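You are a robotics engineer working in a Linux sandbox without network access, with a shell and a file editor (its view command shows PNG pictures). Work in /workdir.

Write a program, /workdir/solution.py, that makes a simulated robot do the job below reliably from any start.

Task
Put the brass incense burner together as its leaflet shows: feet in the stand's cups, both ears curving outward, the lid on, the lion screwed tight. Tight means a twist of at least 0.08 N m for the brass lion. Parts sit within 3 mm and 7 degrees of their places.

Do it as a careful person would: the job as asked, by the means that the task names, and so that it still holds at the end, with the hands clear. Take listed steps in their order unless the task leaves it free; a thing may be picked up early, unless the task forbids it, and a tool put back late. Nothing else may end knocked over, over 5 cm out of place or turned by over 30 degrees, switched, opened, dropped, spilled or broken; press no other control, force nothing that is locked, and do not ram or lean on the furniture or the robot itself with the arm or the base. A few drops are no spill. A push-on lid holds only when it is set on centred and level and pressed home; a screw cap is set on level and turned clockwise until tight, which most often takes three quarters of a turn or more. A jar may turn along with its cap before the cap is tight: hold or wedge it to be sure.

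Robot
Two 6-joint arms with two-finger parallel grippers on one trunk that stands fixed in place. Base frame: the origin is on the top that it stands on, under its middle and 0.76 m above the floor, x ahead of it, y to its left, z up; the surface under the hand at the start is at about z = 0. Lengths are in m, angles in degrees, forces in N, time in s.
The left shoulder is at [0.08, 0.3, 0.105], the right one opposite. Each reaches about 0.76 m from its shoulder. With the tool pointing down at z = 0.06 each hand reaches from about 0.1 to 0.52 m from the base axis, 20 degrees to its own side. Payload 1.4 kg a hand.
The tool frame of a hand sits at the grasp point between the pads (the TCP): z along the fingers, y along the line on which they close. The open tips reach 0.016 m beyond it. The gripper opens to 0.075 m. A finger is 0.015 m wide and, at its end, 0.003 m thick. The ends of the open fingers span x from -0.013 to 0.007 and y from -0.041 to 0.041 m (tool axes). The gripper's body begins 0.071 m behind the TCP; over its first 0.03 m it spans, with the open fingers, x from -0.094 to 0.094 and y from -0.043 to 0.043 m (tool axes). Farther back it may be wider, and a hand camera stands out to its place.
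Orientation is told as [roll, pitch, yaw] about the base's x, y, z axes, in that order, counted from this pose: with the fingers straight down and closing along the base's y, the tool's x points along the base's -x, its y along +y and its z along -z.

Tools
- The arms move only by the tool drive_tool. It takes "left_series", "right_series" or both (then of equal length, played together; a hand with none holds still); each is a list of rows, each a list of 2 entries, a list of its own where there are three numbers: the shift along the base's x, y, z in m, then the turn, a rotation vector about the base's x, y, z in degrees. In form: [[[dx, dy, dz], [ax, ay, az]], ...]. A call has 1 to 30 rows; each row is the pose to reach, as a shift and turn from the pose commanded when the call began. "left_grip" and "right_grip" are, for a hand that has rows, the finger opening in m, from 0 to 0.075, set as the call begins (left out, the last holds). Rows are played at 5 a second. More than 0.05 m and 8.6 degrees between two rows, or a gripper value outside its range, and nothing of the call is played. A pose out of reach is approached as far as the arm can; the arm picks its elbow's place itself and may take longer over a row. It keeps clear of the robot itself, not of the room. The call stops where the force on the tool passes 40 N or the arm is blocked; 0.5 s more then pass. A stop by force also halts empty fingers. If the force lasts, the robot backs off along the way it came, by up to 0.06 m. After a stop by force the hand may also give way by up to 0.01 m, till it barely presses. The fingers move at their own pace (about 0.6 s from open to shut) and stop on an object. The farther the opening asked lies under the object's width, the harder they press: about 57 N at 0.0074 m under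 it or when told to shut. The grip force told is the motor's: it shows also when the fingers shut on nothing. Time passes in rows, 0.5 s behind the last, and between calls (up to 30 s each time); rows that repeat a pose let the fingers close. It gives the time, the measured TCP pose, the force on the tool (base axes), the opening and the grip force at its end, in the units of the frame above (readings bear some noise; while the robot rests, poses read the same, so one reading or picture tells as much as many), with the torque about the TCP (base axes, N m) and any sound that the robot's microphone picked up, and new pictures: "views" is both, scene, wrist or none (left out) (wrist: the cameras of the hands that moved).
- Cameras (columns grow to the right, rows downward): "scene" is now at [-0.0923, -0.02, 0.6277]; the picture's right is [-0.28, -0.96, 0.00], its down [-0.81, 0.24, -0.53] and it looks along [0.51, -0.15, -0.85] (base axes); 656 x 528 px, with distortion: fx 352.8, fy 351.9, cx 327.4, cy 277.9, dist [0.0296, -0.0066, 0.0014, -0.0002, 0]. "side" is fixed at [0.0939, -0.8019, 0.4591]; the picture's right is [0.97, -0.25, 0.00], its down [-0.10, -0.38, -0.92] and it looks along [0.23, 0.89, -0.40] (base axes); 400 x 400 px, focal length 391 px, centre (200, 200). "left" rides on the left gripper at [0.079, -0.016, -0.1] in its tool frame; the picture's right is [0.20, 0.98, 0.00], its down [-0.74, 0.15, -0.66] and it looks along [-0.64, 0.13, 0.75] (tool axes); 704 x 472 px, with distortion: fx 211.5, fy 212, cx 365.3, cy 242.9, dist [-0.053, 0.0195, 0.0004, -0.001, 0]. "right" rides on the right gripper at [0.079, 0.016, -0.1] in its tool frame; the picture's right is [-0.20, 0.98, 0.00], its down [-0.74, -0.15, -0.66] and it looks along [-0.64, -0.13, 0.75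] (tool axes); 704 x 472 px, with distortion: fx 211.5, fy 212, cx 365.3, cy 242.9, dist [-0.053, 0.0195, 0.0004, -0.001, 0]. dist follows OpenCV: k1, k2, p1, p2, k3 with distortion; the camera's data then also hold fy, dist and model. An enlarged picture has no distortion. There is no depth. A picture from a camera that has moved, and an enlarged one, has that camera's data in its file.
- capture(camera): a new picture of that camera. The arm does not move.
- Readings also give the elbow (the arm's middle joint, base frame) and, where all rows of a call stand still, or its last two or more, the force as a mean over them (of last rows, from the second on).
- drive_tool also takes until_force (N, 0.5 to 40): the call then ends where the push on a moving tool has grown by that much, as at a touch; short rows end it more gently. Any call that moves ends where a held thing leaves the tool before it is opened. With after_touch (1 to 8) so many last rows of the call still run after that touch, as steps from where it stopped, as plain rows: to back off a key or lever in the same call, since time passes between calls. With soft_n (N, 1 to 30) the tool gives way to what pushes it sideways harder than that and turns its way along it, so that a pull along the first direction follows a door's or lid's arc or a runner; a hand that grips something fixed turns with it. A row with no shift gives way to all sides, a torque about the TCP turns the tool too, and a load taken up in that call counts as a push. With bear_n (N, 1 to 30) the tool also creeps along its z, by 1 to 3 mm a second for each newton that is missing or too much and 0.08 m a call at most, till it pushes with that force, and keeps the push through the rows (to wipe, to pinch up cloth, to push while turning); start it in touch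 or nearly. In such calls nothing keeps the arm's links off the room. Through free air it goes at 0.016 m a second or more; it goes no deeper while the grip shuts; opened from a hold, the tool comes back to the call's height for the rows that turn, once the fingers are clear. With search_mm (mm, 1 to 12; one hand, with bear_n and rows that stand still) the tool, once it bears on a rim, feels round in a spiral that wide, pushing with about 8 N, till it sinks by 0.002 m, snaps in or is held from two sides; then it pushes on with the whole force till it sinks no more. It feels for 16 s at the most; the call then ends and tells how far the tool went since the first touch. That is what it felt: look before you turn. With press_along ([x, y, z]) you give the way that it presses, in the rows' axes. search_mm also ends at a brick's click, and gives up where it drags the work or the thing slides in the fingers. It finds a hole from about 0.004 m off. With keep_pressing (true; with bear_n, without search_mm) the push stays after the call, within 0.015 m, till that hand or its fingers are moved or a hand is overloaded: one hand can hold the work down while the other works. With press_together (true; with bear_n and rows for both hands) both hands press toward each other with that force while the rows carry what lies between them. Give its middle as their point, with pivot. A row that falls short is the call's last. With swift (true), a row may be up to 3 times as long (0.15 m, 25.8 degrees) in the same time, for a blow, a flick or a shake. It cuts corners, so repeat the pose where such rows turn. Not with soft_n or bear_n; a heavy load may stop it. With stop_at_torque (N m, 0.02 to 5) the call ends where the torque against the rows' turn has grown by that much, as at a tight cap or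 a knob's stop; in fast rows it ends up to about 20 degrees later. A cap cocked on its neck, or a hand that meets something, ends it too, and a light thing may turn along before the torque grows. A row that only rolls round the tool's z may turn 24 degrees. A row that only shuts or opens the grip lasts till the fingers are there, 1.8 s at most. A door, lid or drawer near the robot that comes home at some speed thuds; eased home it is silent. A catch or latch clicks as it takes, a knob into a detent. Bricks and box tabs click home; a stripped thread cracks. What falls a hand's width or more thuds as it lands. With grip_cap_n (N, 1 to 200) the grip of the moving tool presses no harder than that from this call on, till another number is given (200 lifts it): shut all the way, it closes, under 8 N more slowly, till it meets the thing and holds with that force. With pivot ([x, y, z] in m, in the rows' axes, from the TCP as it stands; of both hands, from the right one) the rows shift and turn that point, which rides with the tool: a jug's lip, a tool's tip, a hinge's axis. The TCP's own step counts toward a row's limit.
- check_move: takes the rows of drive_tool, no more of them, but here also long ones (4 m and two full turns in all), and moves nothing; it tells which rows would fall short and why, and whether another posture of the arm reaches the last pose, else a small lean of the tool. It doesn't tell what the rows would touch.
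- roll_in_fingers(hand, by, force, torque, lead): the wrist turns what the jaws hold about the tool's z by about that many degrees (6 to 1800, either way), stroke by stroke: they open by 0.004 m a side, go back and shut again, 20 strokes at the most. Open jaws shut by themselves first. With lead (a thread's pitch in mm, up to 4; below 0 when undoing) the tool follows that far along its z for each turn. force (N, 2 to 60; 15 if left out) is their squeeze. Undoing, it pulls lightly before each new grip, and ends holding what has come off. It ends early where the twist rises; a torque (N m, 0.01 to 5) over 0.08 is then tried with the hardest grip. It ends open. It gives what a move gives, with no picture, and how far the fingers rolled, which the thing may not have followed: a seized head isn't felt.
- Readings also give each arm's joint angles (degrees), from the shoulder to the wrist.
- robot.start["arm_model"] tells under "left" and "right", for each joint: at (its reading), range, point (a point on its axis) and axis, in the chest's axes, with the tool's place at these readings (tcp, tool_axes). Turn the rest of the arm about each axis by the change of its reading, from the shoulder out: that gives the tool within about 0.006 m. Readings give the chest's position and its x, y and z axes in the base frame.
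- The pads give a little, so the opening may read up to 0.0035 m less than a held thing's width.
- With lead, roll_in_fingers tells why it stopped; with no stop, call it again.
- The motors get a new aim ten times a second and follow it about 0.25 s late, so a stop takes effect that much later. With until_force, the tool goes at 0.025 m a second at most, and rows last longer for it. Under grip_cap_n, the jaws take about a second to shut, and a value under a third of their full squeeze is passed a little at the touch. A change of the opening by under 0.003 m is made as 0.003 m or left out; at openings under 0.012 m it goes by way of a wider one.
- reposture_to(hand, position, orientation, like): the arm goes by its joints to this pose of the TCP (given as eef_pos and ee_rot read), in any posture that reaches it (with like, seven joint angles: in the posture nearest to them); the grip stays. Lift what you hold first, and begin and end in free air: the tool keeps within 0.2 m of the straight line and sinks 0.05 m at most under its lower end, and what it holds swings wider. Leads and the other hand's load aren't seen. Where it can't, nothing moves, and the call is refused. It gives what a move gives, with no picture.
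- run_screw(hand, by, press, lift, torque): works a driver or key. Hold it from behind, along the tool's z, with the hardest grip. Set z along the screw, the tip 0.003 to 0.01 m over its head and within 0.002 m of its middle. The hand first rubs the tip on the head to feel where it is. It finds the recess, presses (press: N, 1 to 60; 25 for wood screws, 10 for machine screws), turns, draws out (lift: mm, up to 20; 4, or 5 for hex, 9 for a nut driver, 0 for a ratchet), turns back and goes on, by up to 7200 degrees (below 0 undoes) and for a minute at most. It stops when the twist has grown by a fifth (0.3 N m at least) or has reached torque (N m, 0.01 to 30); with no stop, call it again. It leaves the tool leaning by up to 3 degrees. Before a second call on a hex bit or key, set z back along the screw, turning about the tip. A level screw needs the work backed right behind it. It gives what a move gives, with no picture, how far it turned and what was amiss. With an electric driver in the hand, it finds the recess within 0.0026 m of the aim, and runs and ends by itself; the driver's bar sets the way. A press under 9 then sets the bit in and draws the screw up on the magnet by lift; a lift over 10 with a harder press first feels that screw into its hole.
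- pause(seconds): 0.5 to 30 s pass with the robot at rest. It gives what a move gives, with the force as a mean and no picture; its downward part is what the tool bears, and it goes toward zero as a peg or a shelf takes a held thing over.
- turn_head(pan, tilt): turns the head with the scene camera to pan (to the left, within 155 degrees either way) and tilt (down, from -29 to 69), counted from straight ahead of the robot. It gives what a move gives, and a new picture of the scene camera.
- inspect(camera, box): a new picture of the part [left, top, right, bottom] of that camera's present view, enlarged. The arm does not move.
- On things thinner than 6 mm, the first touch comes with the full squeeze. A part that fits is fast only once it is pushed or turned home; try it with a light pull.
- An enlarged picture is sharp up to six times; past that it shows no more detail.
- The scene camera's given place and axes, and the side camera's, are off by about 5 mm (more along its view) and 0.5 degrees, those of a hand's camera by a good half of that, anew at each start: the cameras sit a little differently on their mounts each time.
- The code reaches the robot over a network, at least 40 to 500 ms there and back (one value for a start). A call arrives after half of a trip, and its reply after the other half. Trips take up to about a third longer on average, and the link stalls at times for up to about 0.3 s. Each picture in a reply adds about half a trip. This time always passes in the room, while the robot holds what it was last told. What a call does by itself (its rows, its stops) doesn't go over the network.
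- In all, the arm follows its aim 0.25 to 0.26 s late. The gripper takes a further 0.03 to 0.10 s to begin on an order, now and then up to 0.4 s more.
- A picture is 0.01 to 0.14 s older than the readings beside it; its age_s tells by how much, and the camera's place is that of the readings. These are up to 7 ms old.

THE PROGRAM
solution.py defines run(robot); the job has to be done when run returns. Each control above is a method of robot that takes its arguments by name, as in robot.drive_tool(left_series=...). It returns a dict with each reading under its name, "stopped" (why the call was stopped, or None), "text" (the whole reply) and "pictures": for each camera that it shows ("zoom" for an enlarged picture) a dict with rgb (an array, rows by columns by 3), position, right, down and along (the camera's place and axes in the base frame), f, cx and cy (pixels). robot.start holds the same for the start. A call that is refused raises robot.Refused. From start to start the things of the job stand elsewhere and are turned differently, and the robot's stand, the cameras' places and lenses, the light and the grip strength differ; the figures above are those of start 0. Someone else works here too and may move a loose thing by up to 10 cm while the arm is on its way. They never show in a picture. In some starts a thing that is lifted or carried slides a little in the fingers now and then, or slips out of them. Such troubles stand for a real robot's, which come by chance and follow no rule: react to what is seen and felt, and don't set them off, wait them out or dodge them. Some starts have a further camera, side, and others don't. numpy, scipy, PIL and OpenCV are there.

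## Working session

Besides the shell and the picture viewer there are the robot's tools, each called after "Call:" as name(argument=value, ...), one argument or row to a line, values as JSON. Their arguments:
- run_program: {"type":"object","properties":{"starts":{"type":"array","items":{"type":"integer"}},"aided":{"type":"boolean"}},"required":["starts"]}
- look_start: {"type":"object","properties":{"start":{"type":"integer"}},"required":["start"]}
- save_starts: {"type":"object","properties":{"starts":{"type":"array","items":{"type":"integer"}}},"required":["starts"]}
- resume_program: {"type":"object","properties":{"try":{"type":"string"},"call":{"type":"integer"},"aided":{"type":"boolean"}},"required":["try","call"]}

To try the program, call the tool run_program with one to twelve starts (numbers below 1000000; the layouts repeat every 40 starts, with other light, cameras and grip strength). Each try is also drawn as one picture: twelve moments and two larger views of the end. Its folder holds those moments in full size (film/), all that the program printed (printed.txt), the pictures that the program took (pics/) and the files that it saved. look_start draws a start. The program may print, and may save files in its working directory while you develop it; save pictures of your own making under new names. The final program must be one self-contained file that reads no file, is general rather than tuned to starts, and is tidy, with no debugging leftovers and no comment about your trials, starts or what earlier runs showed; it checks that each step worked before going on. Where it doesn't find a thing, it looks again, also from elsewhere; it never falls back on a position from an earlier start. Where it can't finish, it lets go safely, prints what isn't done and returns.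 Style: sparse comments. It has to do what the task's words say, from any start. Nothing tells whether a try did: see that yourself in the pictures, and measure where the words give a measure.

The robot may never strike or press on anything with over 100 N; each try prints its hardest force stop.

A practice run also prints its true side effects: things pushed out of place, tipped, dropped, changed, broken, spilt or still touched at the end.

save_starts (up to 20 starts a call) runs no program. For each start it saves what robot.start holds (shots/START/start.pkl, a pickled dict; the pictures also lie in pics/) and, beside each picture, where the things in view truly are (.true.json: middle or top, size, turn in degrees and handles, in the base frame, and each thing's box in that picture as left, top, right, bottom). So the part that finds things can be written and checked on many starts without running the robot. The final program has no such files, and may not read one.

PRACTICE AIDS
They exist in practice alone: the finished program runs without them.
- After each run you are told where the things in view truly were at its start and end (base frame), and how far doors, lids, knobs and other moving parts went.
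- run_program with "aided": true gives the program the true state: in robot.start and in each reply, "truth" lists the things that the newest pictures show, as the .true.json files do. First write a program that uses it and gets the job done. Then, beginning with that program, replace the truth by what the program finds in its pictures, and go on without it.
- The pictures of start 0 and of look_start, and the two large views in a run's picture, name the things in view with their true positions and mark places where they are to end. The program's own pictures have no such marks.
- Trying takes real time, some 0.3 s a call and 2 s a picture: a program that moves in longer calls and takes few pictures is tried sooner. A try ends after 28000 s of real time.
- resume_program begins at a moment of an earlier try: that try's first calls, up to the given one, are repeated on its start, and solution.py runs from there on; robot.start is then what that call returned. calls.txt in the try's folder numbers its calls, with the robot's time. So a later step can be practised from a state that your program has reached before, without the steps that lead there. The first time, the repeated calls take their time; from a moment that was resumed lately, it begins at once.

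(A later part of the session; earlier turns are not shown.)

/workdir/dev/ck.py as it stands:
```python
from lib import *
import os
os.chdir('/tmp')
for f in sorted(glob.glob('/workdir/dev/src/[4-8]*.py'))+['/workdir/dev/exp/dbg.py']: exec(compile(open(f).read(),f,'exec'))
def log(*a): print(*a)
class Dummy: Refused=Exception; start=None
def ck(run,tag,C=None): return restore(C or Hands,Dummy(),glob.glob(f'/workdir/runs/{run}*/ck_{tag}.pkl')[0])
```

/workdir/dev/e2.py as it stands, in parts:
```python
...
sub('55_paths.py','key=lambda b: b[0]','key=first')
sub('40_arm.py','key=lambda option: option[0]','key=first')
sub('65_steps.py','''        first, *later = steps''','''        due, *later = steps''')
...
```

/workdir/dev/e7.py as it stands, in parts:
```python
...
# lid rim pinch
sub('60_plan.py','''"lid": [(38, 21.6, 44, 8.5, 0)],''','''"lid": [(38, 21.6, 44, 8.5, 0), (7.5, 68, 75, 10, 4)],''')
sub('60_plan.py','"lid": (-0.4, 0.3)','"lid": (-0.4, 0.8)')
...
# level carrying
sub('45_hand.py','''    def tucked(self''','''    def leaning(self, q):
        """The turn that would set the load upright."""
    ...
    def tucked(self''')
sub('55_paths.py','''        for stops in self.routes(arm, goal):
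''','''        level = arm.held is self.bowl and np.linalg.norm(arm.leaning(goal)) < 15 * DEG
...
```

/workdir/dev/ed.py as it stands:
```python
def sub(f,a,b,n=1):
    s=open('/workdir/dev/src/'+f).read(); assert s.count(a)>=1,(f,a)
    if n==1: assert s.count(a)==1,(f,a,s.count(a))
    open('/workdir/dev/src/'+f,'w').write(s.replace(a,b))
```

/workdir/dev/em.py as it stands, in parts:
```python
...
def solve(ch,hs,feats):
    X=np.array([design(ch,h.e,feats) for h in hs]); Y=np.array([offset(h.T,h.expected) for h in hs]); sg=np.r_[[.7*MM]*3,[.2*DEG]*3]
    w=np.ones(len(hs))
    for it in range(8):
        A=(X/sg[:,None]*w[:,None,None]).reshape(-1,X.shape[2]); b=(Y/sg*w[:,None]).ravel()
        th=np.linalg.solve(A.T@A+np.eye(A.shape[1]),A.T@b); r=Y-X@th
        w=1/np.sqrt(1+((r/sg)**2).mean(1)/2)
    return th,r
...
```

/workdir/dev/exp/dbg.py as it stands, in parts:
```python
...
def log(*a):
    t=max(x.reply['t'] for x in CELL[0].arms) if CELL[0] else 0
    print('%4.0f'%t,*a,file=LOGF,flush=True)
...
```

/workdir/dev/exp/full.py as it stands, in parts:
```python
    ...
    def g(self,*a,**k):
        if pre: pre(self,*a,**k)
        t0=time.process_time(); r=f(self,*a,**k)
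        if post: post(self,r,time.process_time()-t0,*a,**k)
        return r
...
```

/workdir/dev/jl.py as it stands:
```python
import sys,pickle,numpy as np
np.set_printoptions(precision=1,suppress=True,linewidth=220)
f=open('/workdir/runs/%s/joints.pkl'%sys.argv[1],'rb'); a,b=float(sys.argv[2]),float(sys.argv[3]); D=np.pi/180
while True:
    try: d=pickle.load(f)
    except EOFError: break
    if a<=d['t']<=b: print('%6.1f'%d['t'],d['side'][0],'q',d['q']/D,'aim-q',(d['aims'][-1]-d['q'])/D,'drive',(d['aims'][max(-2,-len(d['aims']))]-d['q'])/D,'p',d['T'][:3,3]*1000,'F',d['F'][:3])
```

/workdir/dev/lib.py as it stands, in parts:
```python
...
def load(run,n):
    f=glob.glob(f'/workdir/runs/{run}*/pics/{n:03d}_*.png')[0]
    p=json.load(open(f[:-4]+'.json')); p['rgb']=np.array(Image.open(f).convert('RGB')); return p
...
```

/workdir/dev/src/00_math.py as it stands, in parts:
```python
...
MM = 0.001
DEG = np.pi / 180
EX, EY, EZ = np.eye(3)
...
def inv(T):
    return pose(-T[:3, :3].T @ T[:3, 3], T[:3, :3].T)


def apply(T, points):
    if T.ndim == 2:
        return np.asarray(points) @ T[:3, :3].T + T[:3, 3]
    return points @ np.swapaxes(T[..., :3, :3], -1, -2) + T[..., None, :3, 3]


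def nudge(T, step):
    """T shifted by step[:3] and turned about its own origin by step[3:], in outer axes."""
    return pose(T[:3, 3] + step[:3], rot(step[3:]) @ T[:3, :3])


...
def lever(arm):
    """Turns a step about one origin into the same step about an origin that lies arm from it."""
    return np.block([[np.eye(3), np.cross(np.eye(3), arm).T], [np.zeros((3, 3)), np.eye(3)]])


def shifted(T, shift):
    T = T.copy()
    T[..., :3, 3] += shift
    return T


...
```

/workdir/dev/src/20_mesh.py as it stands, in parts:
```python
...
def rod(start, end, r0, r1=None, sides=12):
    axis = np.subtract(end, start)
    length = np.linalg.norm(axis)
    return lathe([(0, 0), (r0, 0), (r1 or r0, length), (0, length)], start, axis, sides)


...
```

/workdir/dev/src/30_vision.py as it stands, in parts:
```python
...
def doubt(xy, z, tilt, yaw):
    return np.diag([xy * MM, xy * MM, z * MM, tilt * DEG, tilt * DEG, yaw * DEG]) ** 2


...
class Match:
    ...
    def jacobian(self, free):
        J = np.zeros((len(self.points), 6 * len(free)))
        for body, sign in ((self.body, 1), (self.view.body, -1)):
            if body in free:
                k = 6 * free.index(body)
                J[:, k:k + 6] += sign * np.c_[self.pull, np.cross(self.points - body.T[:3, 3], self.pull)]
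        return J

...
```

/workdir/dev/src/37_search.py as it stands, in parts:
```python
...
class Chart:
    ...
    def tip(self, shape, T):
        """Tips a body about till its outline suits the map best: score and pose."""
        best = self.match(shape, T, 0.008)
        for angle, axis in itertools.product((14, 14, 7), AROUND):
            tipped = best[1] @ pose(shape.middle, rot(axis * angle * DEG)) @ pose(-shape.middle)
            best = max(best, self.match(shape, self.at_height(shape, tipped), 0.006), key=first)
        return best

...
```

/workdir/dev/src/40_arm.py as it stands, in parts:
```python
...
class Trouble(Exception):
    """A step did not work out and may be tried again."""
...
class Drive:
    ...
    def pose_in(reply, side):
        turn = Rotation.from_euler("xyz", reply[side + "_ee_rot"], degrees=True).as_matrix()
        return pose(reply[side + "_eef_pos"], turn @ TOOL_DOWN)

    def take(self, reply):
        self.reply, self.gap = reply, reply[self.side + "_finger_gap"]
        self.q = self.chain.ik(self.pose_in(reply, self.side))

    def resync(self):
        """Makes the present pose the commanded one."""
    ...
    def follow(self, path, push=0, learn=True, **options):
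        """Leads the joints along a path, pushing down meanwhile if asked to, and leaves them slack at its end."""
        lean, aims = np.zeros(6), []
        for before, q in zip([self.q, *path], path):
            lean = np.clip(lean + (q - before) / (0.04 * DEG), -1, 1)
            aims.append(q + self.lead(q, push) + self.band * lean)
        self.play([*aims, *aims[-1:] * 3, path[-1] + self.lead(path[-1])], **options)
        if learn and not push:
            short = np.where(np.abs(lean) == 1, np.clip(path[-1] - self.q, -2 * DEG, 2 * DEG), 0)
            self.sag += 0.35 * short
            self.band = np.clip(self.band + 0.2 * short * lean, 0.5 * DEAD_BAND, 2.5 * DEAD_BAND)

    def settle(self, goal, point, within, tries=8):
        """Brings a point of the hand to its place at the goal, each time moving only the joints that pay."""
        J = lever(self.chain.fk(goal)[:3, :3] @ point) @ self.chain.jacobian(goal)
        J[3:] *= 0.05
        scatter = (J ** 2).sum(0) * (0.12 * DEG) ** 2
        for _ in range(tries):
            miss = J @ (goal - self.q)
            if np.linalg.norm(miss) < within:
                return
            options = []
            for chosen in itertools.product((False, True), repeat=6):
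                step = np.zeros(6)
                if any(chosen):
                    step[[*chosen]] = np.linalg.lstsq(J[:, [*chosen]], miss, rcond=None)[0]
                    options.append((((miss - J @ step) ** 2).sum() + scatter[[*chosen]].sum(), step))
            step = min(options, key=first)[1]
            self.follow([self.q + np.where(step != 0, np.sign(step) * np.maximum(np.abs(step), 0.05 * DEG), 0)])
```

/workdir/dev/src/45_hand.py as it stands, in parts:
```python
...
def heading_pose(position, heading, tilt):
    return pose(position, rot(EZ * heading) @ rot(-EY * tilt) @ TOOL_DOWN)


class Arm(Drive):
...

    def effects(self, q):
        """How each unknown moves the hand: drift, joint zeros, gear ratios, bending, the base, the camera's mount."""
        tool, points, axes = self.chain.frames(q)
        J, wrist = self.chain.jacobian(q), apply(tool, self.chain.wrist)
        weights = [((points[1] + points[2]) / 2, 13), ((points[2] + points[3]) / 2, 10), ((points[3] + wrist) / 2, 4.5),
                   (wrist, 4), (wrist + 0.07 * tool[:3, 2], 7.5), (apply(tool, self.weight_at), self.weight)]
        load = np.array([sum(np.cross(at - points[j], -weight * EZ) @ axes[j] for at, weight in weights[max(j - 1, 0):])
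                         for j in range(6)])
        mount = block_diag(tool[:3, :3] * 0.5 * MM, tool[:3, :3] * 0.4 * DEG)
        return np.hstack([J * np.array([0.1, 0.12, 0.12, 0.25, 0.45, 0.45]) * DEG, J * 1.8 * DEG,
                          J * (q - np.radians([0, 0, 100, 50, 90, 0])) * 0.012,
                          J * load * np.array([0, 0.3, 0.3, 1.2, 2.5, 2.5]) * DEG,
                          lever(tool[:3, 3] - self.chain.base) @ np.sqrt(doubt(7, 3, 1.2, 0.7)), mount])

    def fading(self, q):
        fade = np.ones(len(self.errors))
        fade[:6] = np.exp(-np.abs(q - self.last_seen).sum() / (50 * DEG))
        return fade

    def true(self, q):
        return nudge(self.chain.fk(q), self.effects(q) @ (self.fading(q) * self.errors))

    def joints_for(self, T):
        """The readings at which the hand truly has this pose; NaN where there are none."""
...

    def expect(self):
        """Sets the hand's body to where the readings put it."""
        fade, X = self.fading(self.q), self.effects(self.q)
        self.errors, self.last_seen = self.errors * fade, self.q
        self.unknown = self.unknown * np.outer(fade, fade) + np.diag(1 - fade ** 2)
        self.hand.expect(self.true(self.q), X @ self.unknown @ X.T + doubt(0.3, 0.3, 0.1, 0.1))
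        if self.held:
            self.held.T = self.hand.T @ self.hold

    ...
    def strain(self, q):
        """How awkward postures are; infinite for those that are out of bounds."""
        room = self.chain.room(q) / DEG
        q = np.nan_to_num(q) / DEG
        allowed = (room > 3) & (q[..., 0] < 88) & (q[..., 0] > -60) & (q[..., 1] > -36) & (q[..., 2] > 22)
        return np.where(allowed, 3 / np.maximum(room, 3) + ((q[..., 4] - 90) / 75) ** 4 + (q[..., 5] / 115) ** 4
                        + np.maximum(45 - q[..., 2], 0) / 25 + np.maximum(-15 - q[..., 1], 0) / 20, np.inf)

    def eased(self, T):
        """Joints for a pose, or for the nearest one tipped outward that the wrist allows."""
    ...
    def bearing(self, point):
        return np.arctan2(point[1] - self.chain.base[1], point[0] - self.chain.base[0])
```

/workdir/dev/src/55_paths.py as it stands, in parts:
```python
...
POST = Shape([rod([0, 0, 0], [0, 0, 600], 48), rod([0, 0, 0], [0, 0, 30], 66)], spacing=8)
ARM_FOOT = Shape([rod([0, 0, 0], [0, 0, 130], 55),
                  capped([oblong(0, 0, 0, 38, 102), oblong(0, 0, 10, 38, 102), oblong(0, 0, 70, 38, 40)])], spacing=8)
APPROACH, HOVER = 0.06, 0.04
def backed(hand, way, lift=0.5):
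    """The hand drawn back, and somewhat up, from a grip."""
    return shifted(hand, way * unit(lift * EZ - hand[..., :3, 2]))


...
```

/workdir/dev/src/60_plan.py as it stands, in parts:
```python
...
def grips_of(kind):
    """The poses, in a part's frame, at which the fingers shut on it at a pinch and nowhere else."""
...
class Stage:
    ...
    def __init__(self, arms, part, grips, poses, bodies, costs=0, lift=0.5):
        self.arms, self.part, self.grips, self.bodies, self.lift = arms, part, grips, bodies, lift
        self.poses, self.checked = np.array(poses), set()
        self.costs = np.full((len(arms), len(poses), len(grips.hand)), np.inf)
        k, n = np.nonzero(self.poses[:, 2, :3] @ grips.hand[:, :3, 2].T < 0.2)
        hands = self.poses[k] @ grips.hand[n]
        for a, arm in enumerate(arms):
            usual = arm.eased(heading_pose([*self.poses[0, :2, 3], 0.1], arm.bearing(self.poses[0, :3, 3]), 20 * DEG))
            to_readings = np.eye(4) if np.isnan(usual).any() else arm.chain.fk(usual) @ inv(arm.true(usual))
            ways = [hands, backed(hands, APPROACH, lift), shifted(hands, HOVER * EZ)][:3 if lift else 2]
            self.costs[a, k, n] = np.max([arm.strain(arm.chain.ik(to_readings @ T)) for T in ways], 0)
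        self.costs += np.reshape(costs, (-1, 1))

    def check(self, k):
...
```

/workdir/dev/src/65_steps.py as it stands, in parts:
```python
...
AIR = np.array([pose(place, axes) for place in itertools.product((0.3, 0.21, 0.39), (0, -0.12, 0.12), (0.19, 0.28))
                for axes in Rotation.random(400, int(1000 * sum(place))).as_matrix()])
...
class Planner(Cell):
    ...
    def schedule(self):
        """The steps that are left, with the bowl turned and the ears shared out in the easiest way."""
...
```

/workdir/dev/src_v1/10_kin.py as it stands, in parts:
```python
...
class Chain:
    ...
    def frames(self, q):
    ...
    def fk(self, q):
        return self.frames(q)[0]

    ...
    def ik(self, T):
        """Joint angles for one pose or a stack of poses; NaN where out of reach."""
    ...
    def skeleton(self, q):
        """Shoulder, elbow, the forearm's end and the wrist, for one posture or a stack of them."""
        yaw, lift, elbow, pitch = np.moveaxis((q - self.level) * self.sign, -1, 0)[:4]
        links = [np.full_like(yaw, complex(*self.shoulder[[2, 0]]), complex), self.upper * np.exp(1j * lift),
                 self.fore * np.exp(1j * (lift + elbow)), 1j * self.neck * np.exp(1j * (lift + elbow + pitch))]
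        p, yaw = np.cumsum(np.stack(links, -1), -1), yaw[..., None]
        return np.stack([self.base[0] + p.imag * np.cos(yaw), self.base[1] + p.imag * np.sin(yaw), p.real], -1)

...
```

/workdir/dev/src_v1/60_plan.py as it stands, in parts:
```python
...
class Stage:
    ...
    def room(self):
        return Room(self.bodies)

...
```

View /tmp/m.png

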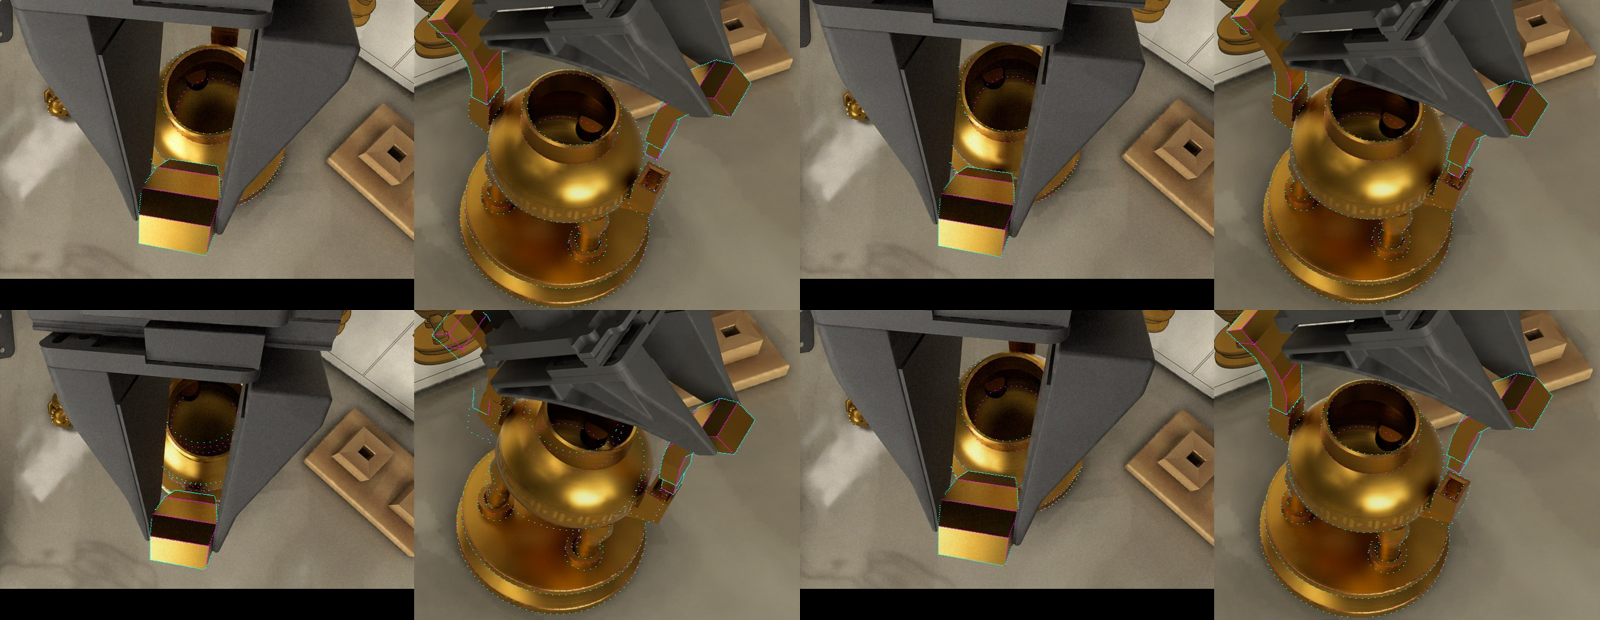

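```bash
cd /workdir/dev && cat > t51.py <<'E'
import sys,glob,re,pickle,numpy as np
np.set_printoptions(precision=1,suppress=True,linewidth=220)
TIP={'bowl':0,'ear':-0.017,'lid':0,'lion':0}
for d in sorted(glob.glob('/workdir/runs/%s_start*'%sys.argv[1])):
    L=open(d+'/log.txt').read().splitlines(); J=[]; f=open(d+'/joints.pkl','rb')
    while True:
        try: J.append(pickle.load(f))
        except EOFError: break
    for i,l in enumerate(L):
        if '   align' in l:
            t=float(l.split()[0]); al=np.array([float(x) for x in re.findall(r'-?\d+\.\d*',l.split('align')[1])])
            k=max(n for n,j in enumerate(J) if j['t']<=t+0.51); kind=J[k]['held']
            if kind not in sys.argv[2:]: continue
            hold=J[k+1]['hold']; tip=lambda j:(j['T']@hold@[0,0,TIP[kind],1])[:3]*1000
            res=next((m for m in L[i:] if 'lower' in m),'')
            n={'ear':4,'lion':4,'lid':3,'bowl':3}[kind]
            print(d.split('start')[1],kind,al[:3],*[tip(j)-tip(J[k])+al[:3] for j in J[k+1:k+1+n]],res.split('lower')[1][:30] if 'TROUBLE' not in res else 'TROUBLE')
E
python3 t51.py 034 ear lion
```

```text
10 ear [-0.1 -0.2 -1.2] [-0.6  1.5 -4.5] [-0.2  0.5 -7.5] [  0.    0.2 -12.1] [  0.6   0.  -17.3]  True [ 0.4  0.1  0.2 -0.1 -0.
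10 ear [ 0.3 -0.5  1. ] [-0.6  0.4 -4.9] [-0.4 -0.1 -9.4] [ -0.2   0.  -13.6] [ -0.3   0.3 -17.3]  True [-0.1  0.2 -0.2 -0.1 -0.
10 lion [0.  0.4 0.2] [-0.2  0.7 -5.6] [ -0.5   0.3 -10.3] [ -0.5   0.1 -10.2] [  0.2   0.3 -10.3]  True [-0.1  0.1  1.1  0.4 -0.
11 ear [-0.3 -0.4 -0.4] [ 0.4  0.1 -5.8] [-0.5  0.4 -9. ] [ -0.1  -0.2 -13.7] [  0.    0.1 -16.9]  True [ 0.5 -0.2  0.2 -0.2 -0.
11 ear [-0.2  0.   1.3] [ 0.3  0.3 -4.7] [ 0.8 -0.1 -8.6] [  0.3   0.6 -12.4] [  0.4   0.5 -18.1]  True [ 0.   0.2 -0.4  0.3 -0.
11 lion [ 0.4 -0.3  0.4] [-0.2  0.4 -5.9] [ 0.5  0.2 -5.6] [ 0.8  0.2 -5.6] [ 1.6  0.4 -5.6]  False [ 1.1 -0.   4.2  1.2 -1
11 lion [0.4 0.2 0.2] [-0.2  0.  -4.7] [ 0.6 -0.7 -7.7] [ 0.3 -0.7 -7.9] [ 0.3 -0.8 -8.1]  True [ 1.  -1.1  1.  -1.1  0.
12 ear [-0.4  0.1  0.6] [-0.9  0.7 -4.3] [-0.3  1.8 -5.7] [ 1.3  4.7 -6.7] [ 4.   7.  -8.2]  True [ 0.5  0.2  0.1 -0.5 -0.
12 ear [-0.6 -0.3  0.7] [ 2.  -2.3 -1.8] [ 2.  -2.  -4.4] [ 2.5 -5.6 -5.4] [ 1.9 -6.9 -5.6] TROUBLE
12 ear [-0.   0.2  1.2] [-1.  -0.3 -4.5] [  0.1  -0.2 -10.1] [  0.4  -0.7 -12.8] [  0.3   0.1 -17.5]  True [-0.2 -0.5  1.  -0.2 -0.
12 lion [ 0.3 -0.4  0.6] [-0.1 -0.9 -5.3] [ 0.7 -0.8 -6. ] [-0.1 -1.1 -8.9] [ 0.3 -0.8 -8.8]  True [ 1.6  0.   1.2 -0.2 -1.
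13 ear [-0.1  0.4  1.4] [-0.8 -0.4 -6.9] [-0.2 -0.1 -9.9] [ -0.6   0.2 -14.6] [ -0.4   0.2 -18. ]  True [ 0.7  0.2 -0.1  0.1 -0.
13 ear [-0.2  0.  -0.2] [-0.8 -0.5 -5. ] [ -0.7  -0.3 -10. ] [ -1.3  -0.4 -13.4] [ -1.   -0.4 -16.7] TROUBLE
13 ear [-0.6  0.3  1.3] [-1.7 -0.5 -5.3] [ 0.2  0.5 -6.3] [ 0.5  0.2 -8.8] [ -0.6  -0.  -15. ] TROUBLE
13 ear [0.6 0.6 0. ] [-1.9  0.2 -9.4] [ -2.1  -0.3 -13.8] [ -1.6  -0.6 -16.2] [ -1.1  -1.2 -19.2] TROUBLE
13 ear [ 0.2 -0.6  0.1] [-1.6 -1.1 -6.1] [ 0.3 -0.2 -7.8] [ 0.4 -0.7 -9.9] [  0.5  -1.  -13.7] TROUBLE
13 ear [-0.3  0.6 -0.4] [ 2.1  0.6 -4. ] [ 0.6  0.  -8.6] [  0.8  -0.6 -12. ] [  0.4  -0.5 -16.6]  True [ 0.2  0.1 -0.   0.1 -0.
13 lion [0.2 0.  0.6] [-0.  -0.1 -6.5] [-0.6 -0.5 -9. ] [ 0.5  0.5 -9.1] [ 0.  -0.4 -8.8]  True [-0.1  0.3  0.6  0.3 -0.
15 ear [ 0.1 -0.2  0.5] [ 0.8  0.2 -3.7] [ 0.5  0.1 -8.1] [  0.    0.  -11.7] [  0.4  -0.1 -15.4]  True [ 0.8  0.2 -0.3 -0.  -0.
15 ear [-0.4 -0.4  0. ] [-1.3  0.4 -5.2] [ 0.2 -0.5 -8.5] [ -0.3  -0.2 -12.4] [  0.1  -0.2 -17.5]  True [ 0.2  0.   0.   0.2 -0.
15 lion [-0.2  0.6 -0.1] [-0.3 -0.1 -4.2] [-1.  -0.8 -5.3] [-0.5 -0.7 -5.2] [-1.1 -1.3 -5.4]  False [-0.9 -1.9  4.6 -1.6 -0
15 lion [-0.3 -0.6 -0.9] [-0.2 -0.5 -4. ] [-0.8 -0.3 -5.9] [-1.2  0.4 -8.9] [-1.   0.2 -9.1]  True [-0.3  0.2  0.7 -0.4 -0.
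4 ear [ 0.2  0.1 -0.8] [ 0.8  0.9 -2.7] [ 1.3  0.5 -6.6] [ 0.7  0.3 -9.1] [  0.8   0.2 -14.9]  True [ 0.5 -0.2 -0.6 -0.1  0.
4 ear [0.3 0.6 0.4] [ 0.1 -0.4 -6.5] [  0.1   0.5 -11.2] [  0.5  -0.1 -13.3] [ -0.4   0.5 -20.4]  True [ 0.7  0.3  0.3 -0.  -0.
5 ear [ 0.2 -0.2  1.6] [-0.4  0.5 -3.9] [ -0.5   0.1 -10.7] [ -0.9   0.2 -12.7] [ -0.4   0.2 -17.3]  True [ 0.7  0.4 -0.3  0.2 -0.
5 ear [ 0.2 -0.  -0. ] [ 1.4  0.5 -5.3] [ 0.2 -0.5 -9. ] [ -0.3  -0.6 -13.7] [ -0.1  -0.7 -18.3]  True [ 0.2 -0.3  0.1 -0.2 -0.
5 lion [ 0.1 -0.5  0.9] [ 0.5 -0.8 -4.9] [ 0.2 -0.7 -8.8] [ 0.1 -0.6 -8.8] [ 0.1 -0.3 -8.8]  True [-0.  -0.1  0.5  0.9 -0.
6 ear [ 0.2  0.5 -0.2] [-0.1  0.5 -4.4] [ 0.1  0.2 -9.6] [  0.4   0.  -13.8] [ -0.    0.4 -17.1]  True [ 0.4  0.4 -0.2  0.2 -0.
6 ear [-0.2  0.1 -0.3] [ 1.8  0.9 -4.1] [ 0.8  0.2 -9.2] [  0.6   0.5 -13.1] [  0.4   0.3 -16.2]  True [ 0.3  0.1 -0.1  0.1 -0.
6 lion [-0.5  1.1 -1. ] [-1.2  1.7 -5.2] [-0.7  2.  -6.4] [-0.7  1.7 -6.9] [-0.1  2.2 -6.9]  False [ 0.3  0.7  3.8  0.9 -0
6 lion [ 0.7  0.1 -1. ] [ 0.2  0.6 -4.8] [ 0.6  0.3 -5.8] [ 0.5  0.3 -5.9] [ 0.4  0.8 -5.9]  False [ 0.6  0.6  4.1  1.1 -0
6 lion [-0.2 -0.1 -0.4] [ 0.   0.5 -3.9] [ 1.1 -0.  -5.4] [ 0.4  0.5 -5.7] [ 0.5  0.8 -5.7]  False [ 0.6  0.9  4.1  1.4 -0
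6 lion [-0.5  0.4  0.5] [-1.   0.2 -5.9] [-0.7  0.5 -8.8] [-0.6  0.4 -8.7] [-0.6  0.9 -8.9]  True [-0.1  0.1  0.7 -0.3 -0.
8 ear [ 0.5  0.1 -0.5] [ 0.3 -0.9 -4.8] [ 0.  -0.3 -8.3] [ -0.1  -0.3 -12.7] [  0.5  -0.7 -16.1]  True [ 0.2 -0.4 -0.5 -0.2  0.
8 ear [ 0.2 -0.1  0. ] [ 0.4  0.5 -3.7] [ 0.5  0.3 -8.1] [  0.4   0.3 -12.5] [ -0.2   0.2 -16. ]  True [ 0.3  0.3  0.2  0.2 -0.
8 lion [-0.2  0.1 -0.8] [-0.6  0.3 -4.7] [-0.4 -0.  -9.1] [-0.4 -0.2 -9. ] [-0.9 -0.3 -9.1]  True [-0.1  0.1  0.5  0.  -0.
9 ear [-0.5 -0.  -0.1] [-0.5  0.3 -6. ] [  0.    0.  -10.1] [ -0.   -0.3 -15.6] [ -0.2  -0.3 -20. ]  True [ 0.2 -0.3 -0.1 -0.8 -0.
9 ear [-0.1  0.6  0.7] [-0.6 -0.  -3.4] [ 0.6  0.  -7.4] [  0.3   0.4 -12.4] [  0.2   0.4 -15.8]  True [-0.5  0.4  0.3  0.2 -0.
9 lion [-0.4  0.4  1.1] [ 0.1  0.6 -5.4] [-0.3 -0.2 -8.8] [-0.7  0.  -8.8] [-0.2  0.1 -9. ]  True [-0.  -0.1  0.9  0.2  0.
```

```bash
cd /workdir/runs/034_start8 && awk '$1>=945 && $1<=1030' log.txt | cut -c1-230 ; grep -n "checkpoint\|MOVE" log.txt | cut -c1-100; cd /workdir/dev; python3 jl.py 034_start8 975 1015
```

```text
 961    carried gap 23.1
 961  look 69 l ok x1 lid:0.51/0.72 stand:-1.00/0.52 bowl:0.35/0.50 ear:0.67/0.32 ear:0.58/0.81 lion:0.66/0.57 hand [ 0.8 -1.2 -0.8  0.3 -0.   0.2] subj [ 0.3  0.1 -0.6 -0.2] hold [-0.3  0.1  0.2 -0.   0.6  0.3] 0.7s
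 969  look 70 l ok x1 lid:0.63/0.70 stand:-1.00/0.61 bowl:0.51/0.46 ear:0.56/0.73 ear:0.76/0.81 lion:0.61/0.61 hand [-0.3 -0.  -0.6  0.1  0.1 -0. ] subj [-0.1 -0.1  0.2  0.1] hold [ 0.2 -0.  -0.1 -0.4  0.3 -0.2] 0.8s
 969   align [-0.2  0.1 -0.8  0.6  0.4  0.3]
 981  look 71 l ok x1 lid:0.60/0.69 stand:-1.00/0.67 bowl:0.47/0.50 ear:0.40/0.82 ear:0.72/0.82 lion:0.56/0.60 hand [ 0.3  0.2  0.   0.  -0.   0.1] subj [-0.1  0.1  0.2  0. ] hold [ 0.  -0.  -0.1 -0.1  0.8  0.2] 0.8s
 981   lower True [-0.1  0.1  0.5  0.  -0.1  0.1]
 990  look 72 l ok x1 lion:0.59/0.64 stand:-1.00/0.62 bowl:0.60/0.58 ear:0.76/0.89 ear:0.75/0.82 lid:0.65/0.75 hand [ 0.1  0.2 -0.5  0.1 -0.   0.1] subj [ 0.3 -0.1 -0.3  0.2] 0.7s
 990 TROUBLE no clear way for the arm @ travel<g<park<survey<work
 990 withdraw
1000 TROUBLE no clear way for the arm @ travel<g<park<withdraw<g
1000 withdraw
1020 overview 0.6s stand [166.2 -96.   17.2] d[ -0.  -0. -10.] bowl [166.2 -96.8  79. ] d[ -0.  -0. -10.] lid [165.7 -97.7 149.5] d[ -0.  -0. -10.] block [ 478.4 -192.3   13.8] d[  0.   0. -10.] ear [218.  -46.3 129.8] d[  0.  -0.
1020 checkpoint 14 call 455
1020 enter right t30 -4..128
8:  56 checkpoint 01 call 25
9:  56 MOVE ear 12.0 r w11 z52 t23>23 DOWN [34. -4.] 3s
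20: 129 checkpoint 02 call 55
21: 129 MOVE bowl 0.8 r w58 z98 t20>20 1s
33: 180 checkpoint 03 call 78
42: 221 checkpoint 04 call 95
43: 221 MOVE bowl 6.7 r w58 z98 t16>-12 DOWN [ 33. -29.] 1s
49: 278 checkpoint 05 call 112
50: 278 MOVE lion 6.7 l w23 z4 t25>28 DOWN [ 34. -18.] 9s
62: 352 checkpoint 06 call 138
63: 352 MOVE lion 15.5 r w23 z4 t11>-12 DOWN [ 34. -14.] 43s
74: 428 checkpoint 07 call 165
75: 428 MOVE lion 6.4 r w23 z4 t15>12 DOWN [14. 13.] 8s
86: 501 checkpoint 08 call 195
87: 501 MOVE bowl 0.6 l w58 z98 t52>52 1s
103: 588 checkpoint 09 call 236
104: 588 MOVE ear 6.2 r w11 z9 t3>59 PASS@[30 12 19] 1s
118: 665 checkpoint 10 call 271
119: 665 MOVE ear 3.4 l w30 z58 t-40>68 0s
130: 729 checkpoint 11 call 303
131: 729 MOVE ear 0.3 r w30 z57 t26>28 1s
150: 825 checkpoint 12 call 360
151: 825 MOVE lid 0.2 l w22 z38 t36>36 1s
168: 914 checkpoint 13 call 408
169: 914 MOVE lion 3.3 l w23 z4 t7>100 1s
188:1020 checkpoint 14 call 455
 975.0 l q [ 79.   -3.8 158.  -76.1  97.7  -3.1] aim-q [-0.  -0.1 -0.3 -1.8 -0.1  0.1] drive [ 0.1  0.7  0.5 -3.   0.6 -0.6] p [161.9 -93.6 180.5] F [ 0.4  0.8 -1. ]
 976.9 l q [ 79.   -3.4 158.1 -76.9  97.7  -3.2] aim-q [-0.  -0.4 -0.4 -1.1 -0.1  0.1] drive [-0.4  0.4  0.4 -2.4 -0.8  0.6] p [161.9 -93.7 180.5] F [ 0.   0.7 -2.9]
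 978.9 l q [ 79.1  -3.3 158.1 -77.   97.9  -3.2] aim-q [-0.1  0.2 -0.2 -1.9 -0.2  0.1] drive [-0.5  1.   0.6 -3.1 -0.9  0.7] p [161.4 -93.8 180.4] F [-0.7  0.7 -0.8]
 981.1 l q [ 78.9  -2.8 158.3 -78.1  97.6  -3.1] aim-q [ 0.   0.2 -0.2 -1.5  0.1  0.1] drive [-0.3  1.   0.6 -2.8 -0.7  0.7] p [161.7 -93.6 180.2] F [ 1.2 -0.9  0. ]
 984.0 l q [ 79.   -2.8 158.3 -78.2  97.7  -3.1] aim-q [ 0.  -0.  -0.1 -0.7 -0.1  0. ] drive [ 0.  -0.  -0.1 -0.7 -0.1  0. ] p [161.9 -93.5 180.1] F [-0.1 -0.6 -1.4]
 985.4 l q [ 78.9  -2.8 158.3 -78.1  97.7  -3.2] aim-q [ 0.1  0.  -0.1 -0.7 -0.1  0. ] drive [ 0.1  0.  -0.1 -0.7 -0.1  0. ] p [162.  -93.5 180.2] F [ 0.  -0.3 -1. ]
 989.6 l q [ 80.8 -14.8 171.7 -80.3  99.8  -3.7] aim-q [ 0.4  0.5 -0.3 -0.2  0.1  0. ] drive [ 0.8 -0.3  0.5  1.1  0.9 -0.6] p [145.7 -35.8 171.2] F [-0.4 -0.6 -0.7]
 994.8 l q [ 80.8 -14.7 171.7 -80.5  99.9  -3.7] aim-q [ 0.1 -0.1 -0.1 -0.5 -0.1  0.1] drive [ 0.1 -0.1 -0.1 -0.5 -0.1  0.1] p [146.  -35.8 171.5] F [ 0.4 -0.2 -0.9]
 996.0 l q [ 80.8 -14.7 171.7 -80.5  99.9  -3.7] aim-q [ 0.1 -0.  -0.1 -0.6 -0.1  0.1] drive [ 0.1 -0.  -0.1 -0.6 -0.1  0.1] p [146.  -35.8 171.6] F [-0.1 -0.1  0.1]
 999.9 l q [ 82.3 -44.2 166.9 -47.  101.5  -4.2] aim-q [ 0.   0.4 -0.1 -0.5 -0.1  0.2] drive [ 0.4 -0.4 -0.9  0.7  0.6 -0.5] p [138.   -6.8 228.8] F [-0.3  1.7  0.4]
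1004.4 l q [ 82.2 -44.  166.9 -47.1 101.3  -4.2] aim-q [ 0.1 -0.2 -0.1 -0.6  0.2 -0. ] drive [ 0.1 -0.2 -0.1 -0.6  0.2 -0. ] p [138.   -7.3 228.1] F [0.6 0.9 0.3]
1005.6 l q [ 82.2 -44.  166.9 -47.1 101.3  -4.2] aim-q [ 0.1 -0.2 -0.1 -0.6  0.2 -0. ] drive [ 0.1 -0.2 -0.1 -0.6  0.2 -0. ] p [138.   -7.3 228.2] F [-0.7  0.3  0.6]
1009.5 l q [ 88.3 -71.8 166.4 -19.9 107.4  -5.7] aim-q [ 0.3 -0.1 -0.3  0.3  0.1 -0. ] drive [ 0.7 -0.9 -1.1  1.5  0.9 -0.7] p [121.2  48.5 246.6] F [ 1.3  2.1 -0.5]
```

```bash
cd /workdir/dev && cp -r src src_bak2 && python3 - <<'E'
from ed import sub
# controller shortfall
sub('40_arm.py','''        self.q = self.chain.ik(self.pose_in(reply, self.side))
''','''        self.q = self.chain.ik(self.pose_in(reply, self.side))
        self.held_back = any("out of reach" in key for key in reply)
''')
sub('40_arm.py','''        if learn and not push:
            short = np.where(np.abs(lean) == 1, np.clip(path[-1] - self.q, -2 * DEG, 2 * DEG), 0)
            self.sag += 0.35 * short
''','''        if learn and not push and not self.held_back:
            short = np.where(np.abs(lean) == 1, np.clip(path[-1] - self.q, -2 * DEG, 2 * DEG), 0)
            self.sag = np.clip(self.sag + 0.35 * short, -2.5 * DEG, 2.5 * DEG)
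''')
sub('40_arm.py','''        """Brings a point of the hand to its place at the goal, each time moving only the joints that pay."""
''','''        """Brings a point of the hand to its place at the goal, each time moving only the joints that pay."""
        if self.chain.room(goal) < 0:
            raise Trouble("a pose is out of reach")
''')
sub('45_hand.py','''    def expect(self):
        """Sets the hand's''','''    def rough_joints(self, poses):
        """Like joints_for, for a stack of poses and to about a degree."""
        q = self.chain.ik(poses)
        samples = q[self.chain.room(q) > 0]
        samples = samples[::len(samples) // 24 + 1]
        if not len(samples):
            return q
        errors = np.nan_to_num(samples - self.chain.ik(np.array([self.true(sample) for sample in samples])))
        spread = samples - samples.mean(0)
        slopes = np.linalg.solve(spread.T @ spread + 0.1 * np.eye(6), spread.T @ errors)
        return q + errors.mean(0) + (q - samples.mean(0)) @ slopes

    def expect(self):
        """Sets the hand's''')
sub('45_hand.py','''3 / np.maximum(room, 3) + ''','''(5 / np.maximum(room, 3)) ** 2 + ''')
sub('60_plan.py','''        for a, arm in enumerate(arms):
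            usual = arm.eased(heading_pose([*self.poses[0, :2, 3], 0.1], arm.bearing(self.poses[0, :3, 3]), 20 * DEG))
            to_readings = np.eye(4) if np.isnan(usual).any() else arm.chain.fk(usual) @ inv(arm.true(usual))
            ways = [hands, backed(hands, APPROACH, lift), shifted(hands, HOVER * EZ)][:3 if lift else 2]
            self.costs[a, k, n] = np.max([arm.strain(arm.chain.ik(to_readings @ T)) for T in ways], 0)
''','''        ways = [hands, backed(hands, APPROACH, lift), shifted(hands, HOVER * EZ)][:3 if lift else 2]
        for a, arm in enumerate(arms):
            self.costs[a, k, n] = np.max([arm.strain(arm.rough_joints(T)) for T in ways], 0)
''')
sub('55_paths.py','''rod([0, 0, 0], [0, 0, 130], 55),''','''rod([0, 0, 0], [0, 0, 140], 68),''')
E
cat > t52.py <<'E'
from ck import *
for run,tag in (('034_start4','07'),('034_start13','04'),('034_start8','13'),('034_start5','07')):
    c=ck(run,tag,Job); st=c.schedule()[0]; g=grips_of(st.part.kind)
    for name,poses in (('goal',np.array(st.goals)),('air',AIR[::20])):
      hands=(poses[:,None]@g.hand[None]).reshape(-1,4,4); hands=hands[hands[:,2,2]<0.2]
      for a in c.arms:
        t=time.time(); q=a.rough_joints(hands); t=time.time()-t; ok=np.flatnonzero(np.isfinite(a.strain(q))); ok=ok[::len(ok)//100+1]
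        if not len(ok): continue
        ex=np.array([a.joints_for(hands[i]) for i in ok])
        us=a.eased(heading_pose([*poses[0,:2,3],0.1],a.bearing(poses[0,:3,3]),20*DEG)); old=a.chain.ik(a.chain.fk(us)@inv(a.true(us))@hands[ok])
        f=lambda e:np.nanpercentile(np.abs(e).max(1),[50,90,100])/DEG
        print(run,name,a.side,len(hands),'%.2fs'%t,'new',f(q[ok]-ex),'old',f(old-ex))
E
export OMP_NUM_THREADS=1 OPENBLAS_NUM_THREADS=1; python3 t52.py
```

```text
034_start4 goal left 46260 0.08s new [  0.7 183.  183. ] old [ 1.3  3.6 15.3]
034_start4 goal right 46260 0.07s new [  0.9 174.2 174.2] old [ 4.7 10.6 32.5]
034_start4 air left 368651 0.32s new [ 2.3  3.3 10.4] old [ 1.2  3.  10.7]
034_start4 air right 368651 0.30s new [  2.1   7.  173.5] old [  4.5  16.8 180. ]
034_start13 goal left 193 0.04s new [0.2 0.6 2. ] old [2.3 5.1 8.2]
034_start13 goal right 193 0.03s new [0.5 1.3 5.4] old [ 2.6 13.4 22.8]
034_start13 air left 65241 0.08s new [0.9 2.2 4.3] old [ 3.1  5.9 18.2]
034_start13 air right 65241 0.08s new [2.7 4.5 6.9] old [ 2.3  4.7 13.9]
034_start8 goal left 46260 0.07s new [  2.2 179.1 179.1] old [ 1.6  4.2 15.6]
034_start8 goal right 46260 0.07s new [0.8 1.6 6.4] old [  1. 180. 180.]
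034_start8 air left 368651 0.30s new [  2.3   4.2 178.3] old [  1.7   4.9 180. ]
034_start8 air right 368651 0.30s new [0.7 1.8 3. ] old [  1.4   3.6 180. ]
034_start5 goal left 46260 0.07s new [  3.3 180.8 180.9] old [  2.2  12.  180. ]
034_start5 goal right 46260 0.07s new [  1.4 178.6 178.6] old [  3.5 180.  180. ]
034_start5 air left 368651 0.30s new [  1.6   7.8 180.8] old [ 2.9  7.9 52.2]
034_start5 air right 368651 0.36s new [  2.2   5.  176.5] old [  2.9   9.  180. ]
```

```bash
cd /workdir/dev && python3 - <<'E'
from ed import sub
s=open('src/45_hand.py').read()
a=s.index('    def effects(self, q):'); b=s.index('    def fading(self, q):')
s=s[:a]+'''    def slack(self, q):
        """How far each joint lies off its reading for each unknown: drift, zeros, gear ratios and bending."""
        tool, points, axes = self.chain.frames(q)
        wrist = apply(tool, self.chain.wrist)
        places = np.array([(points[1] + points[2]) / 2, (points[2] + points[3]) / 2, (points[3] + wrist) / 2, wrist,
                           wrist + 0.07 * tool[:3, 2], apply(tool, self.weight_at)])
        levers = (np.cross(EZ, places - points[:, None]) * axes[:, None]).sum(2)
        torques = np.triu(levers, -1) @ [13, 10, 4.5, 4, 7.5, self.weight]
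        sizes = [np.radians([0.1, 0.12, 0.12, 0.25, 0.45, 0.45]), np.full(6, 1.8 * DEG),
                 (q - np.radians([0, 0, 100, 50, 90, 0])) * 0.012, torques * np.radians([0, 0.3, 0.3, 1.2, 2.5, 2.5])]
        return np.hstack([np.diag(size) for size in sizes])

    def mounts(self, tool):
        """How the unknown seats of the arm's base and of its camera move the hand."""
        return np.hstack([lever(tool[:3, 3] - self.chain.base) @ np.sqrt(doubt(7, 3, 1.2, 0.7)),
                          block_diag(tool[:3, :3] * 0.5 * MM, tool[:3, :3] * 0.4 * DEG)])

    def effects(self, q):
        return np.hstack([self.chain.jacobian(q) @ self.slack(q), self.mounts(self.chain.fk(q))])

'''+s[b:]
a=s.index('    def rough_joints(self, poses):'); b=s.index('    def expect(self):')
s=s[:a]+'''    def rough_joints(self, poses):
        """Like joints_for, for a stack of poses and to about a degree."""
        stand, seat = (nudge(np.eye(4), step) for step in
                       (self.mounts(np.eye(4))[:, :6] @ self.errors[24:30], self.mounts(np.eye(4))[:, 6:] @ self.errors[30:]))
        q = self.chain.ik(inv(stand) @ poses @ inv(seat))
        samples = q[np.isfinite(self.strain(q))]
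        samples = samples[::len(samples) // 16 + 1]
        return q - np.mean([self.slack(sample)[:, 6:] @ self.errors[6:24] for sample in (*samples, self.q)], 0)

'''+s[b:]
old=open('src_bak2/45_hand.py').read()
open('src/45_hand.py','w').write(s)
E
cat > t53.py <<'E'
from ck import *
c=ck('034_start4','07',Job); a=c.arms[0]; a.weight=2; a.weight_at=np.array([.01,.02,.03])
src=open('/workdir/dev/src_bak2/45_hand.py').read(); i=src.index('    def effects'); j=src.index('    def fading')
exec('class O:\n'+src[i:j]); q=np.radians([20,10,90,30,70,25.])
print(np.abs(O.effects(a,q)-a.effects(q)).max())
for f in (lambda:O.effects(a,q),lambda:a.effects(q)):
    t=time.time(); [f() for _ in range(200)]; print((time.time()-t)*5,'ms')
E
python3 t53.py; python3 t52.py
```

```text
3.469446951953614e-18
1.3062918186187744 ms
0.8573043346405029 ms
034_start4 goal left 46260 0.06s new [  0.3 113.6 114. ] old [1.4 3.5 9.8]
034_start4 goal right 46260 0.05s new [0.3 0.5 1. ] old [ 5.5 13.5 35.7]
034_start4 air left 368651 0.46s new [ 0.2  0.7 60.6] old [1.2 2.3 4.9]
034_start4 air right 368651 0.39s new [ 0.4  0.8 78.8] old [ 5.9 13.8 36. ]
034_start13 goal left 193 0.01s new [0.2 0.3 0.4] old [2.3 5.1 8.2]
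034_start13 goal right 193 0.01s new [0.4 0.8 1.2] old [ 2.6 13.4 22.8]
034_start13 air left 65241 0.07s new [0.2 0.3 0.6] old [ 2.8  5.2 12. ]
034_start13 air right 65241 0.07s new [0.6 0.9 1.4] old [ 2.5  5.3 20.9]
034_start8 goal left 46260 0.05s new [0.2 0.6 0.7] old [ 2.3  4.  10.5]
034_start8 goal right 46260 0.04s new [  0.3 108.9 109. ] old [  1.1 180.  180. ]
034_start8 air left 368651 0.41s new [  0.2   0.7 100.5] old [ 2.2  5.1 14.1]
034_start8 air right 368651 0.35s new [  0.3   0.5 180.8] old [  1.4   3.5 180. ]
034_start5 goal left 46260 0.03s new [0.2 0.5 0.5] old [ 2.   9.  30.9]
034_start5 goal right 46260 0.04s new [0.2 0.4 0.9] old [ 3.   7.4 12.9]
034_start5 air left 368651 0.33s new [  0.2  27.2 131.1] old [ 3.   5.8 19.2]
034_start5 air right 368651 0.33s new [ 0.2  0.5 62.5] old [ 3.3  9.4 21.8]
```

```bash
cd /workdir/dev && cat > t54.py <<'E'
from ck import *
c=ck('034_start4','07',Job); st=c.schedule()[0]; g=grips_of(st.part.kind)
hands=(np.array(st.goals)[:,None]@g.hand[None]).reshape(-1,4,4); hands=hands[hands[:,2,2]<0.2]; a=c.arms[0]
q=a.rough_joints(hands); ok=np.flatnonzero(np.isfinite(a.strain(q))); ok=ok[::len(ok)//100+1]
for i in ok:
    e=a.joints_for(hands[i])
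    if np.abs(e-q[i]).max()>0.1: print(q[i]/DEG,e/DEG,a.chain.skeleton(q[i])[3])
E
python3 t54.py | head -8
```

```text
[51.1 39.4 73.2 67.5 91.   1.2] [ 51.   30.  106.5 -46.5  90.    0. ] [ 0.3 -0.   0.2]
[50.5 39.6 72.9 67.6 91.   1.2] [ 50.5  30.2 106.3 -46.5  90.    0. ] [ 0.3 -0.   0.2]
[50.4 39.5 73.  67.5 91.   1.2] [ 50.3  30.1 106.4 -46.5  90.    0. ] [ 0.3 -0.   0.2]
[50.2 39.3 73.4 67.4 91.   1.2] [ 50.2  30.  106.7 -46.6  90.    0. ] [ 0.3 -0.   0.2]
[50.2 39.1 73.7 67.3 91.   1.2] [ 50.1  29.8 106.9 -46.7  90.    0. ] [ 0.3 -0.   0.2]
[50.4 37.3 76.7 66.1 91.   1.2] [ 50.3  28.5 109.  -47.5  90.    0. ] [ 0.3 -0.   0.2]
[50.5 37.2 76.8 66.  91.   1.2] [ 50.5  28.5 109.1 -47.6  90.    0. ] [ 0.3 -0.   0.2]
[51.  37.3 76.7 66.1 91.   1.2] [ 50.9  28.5 109.  -47.5  90.    0. ] [ 0.3 -0.   0.2]
```

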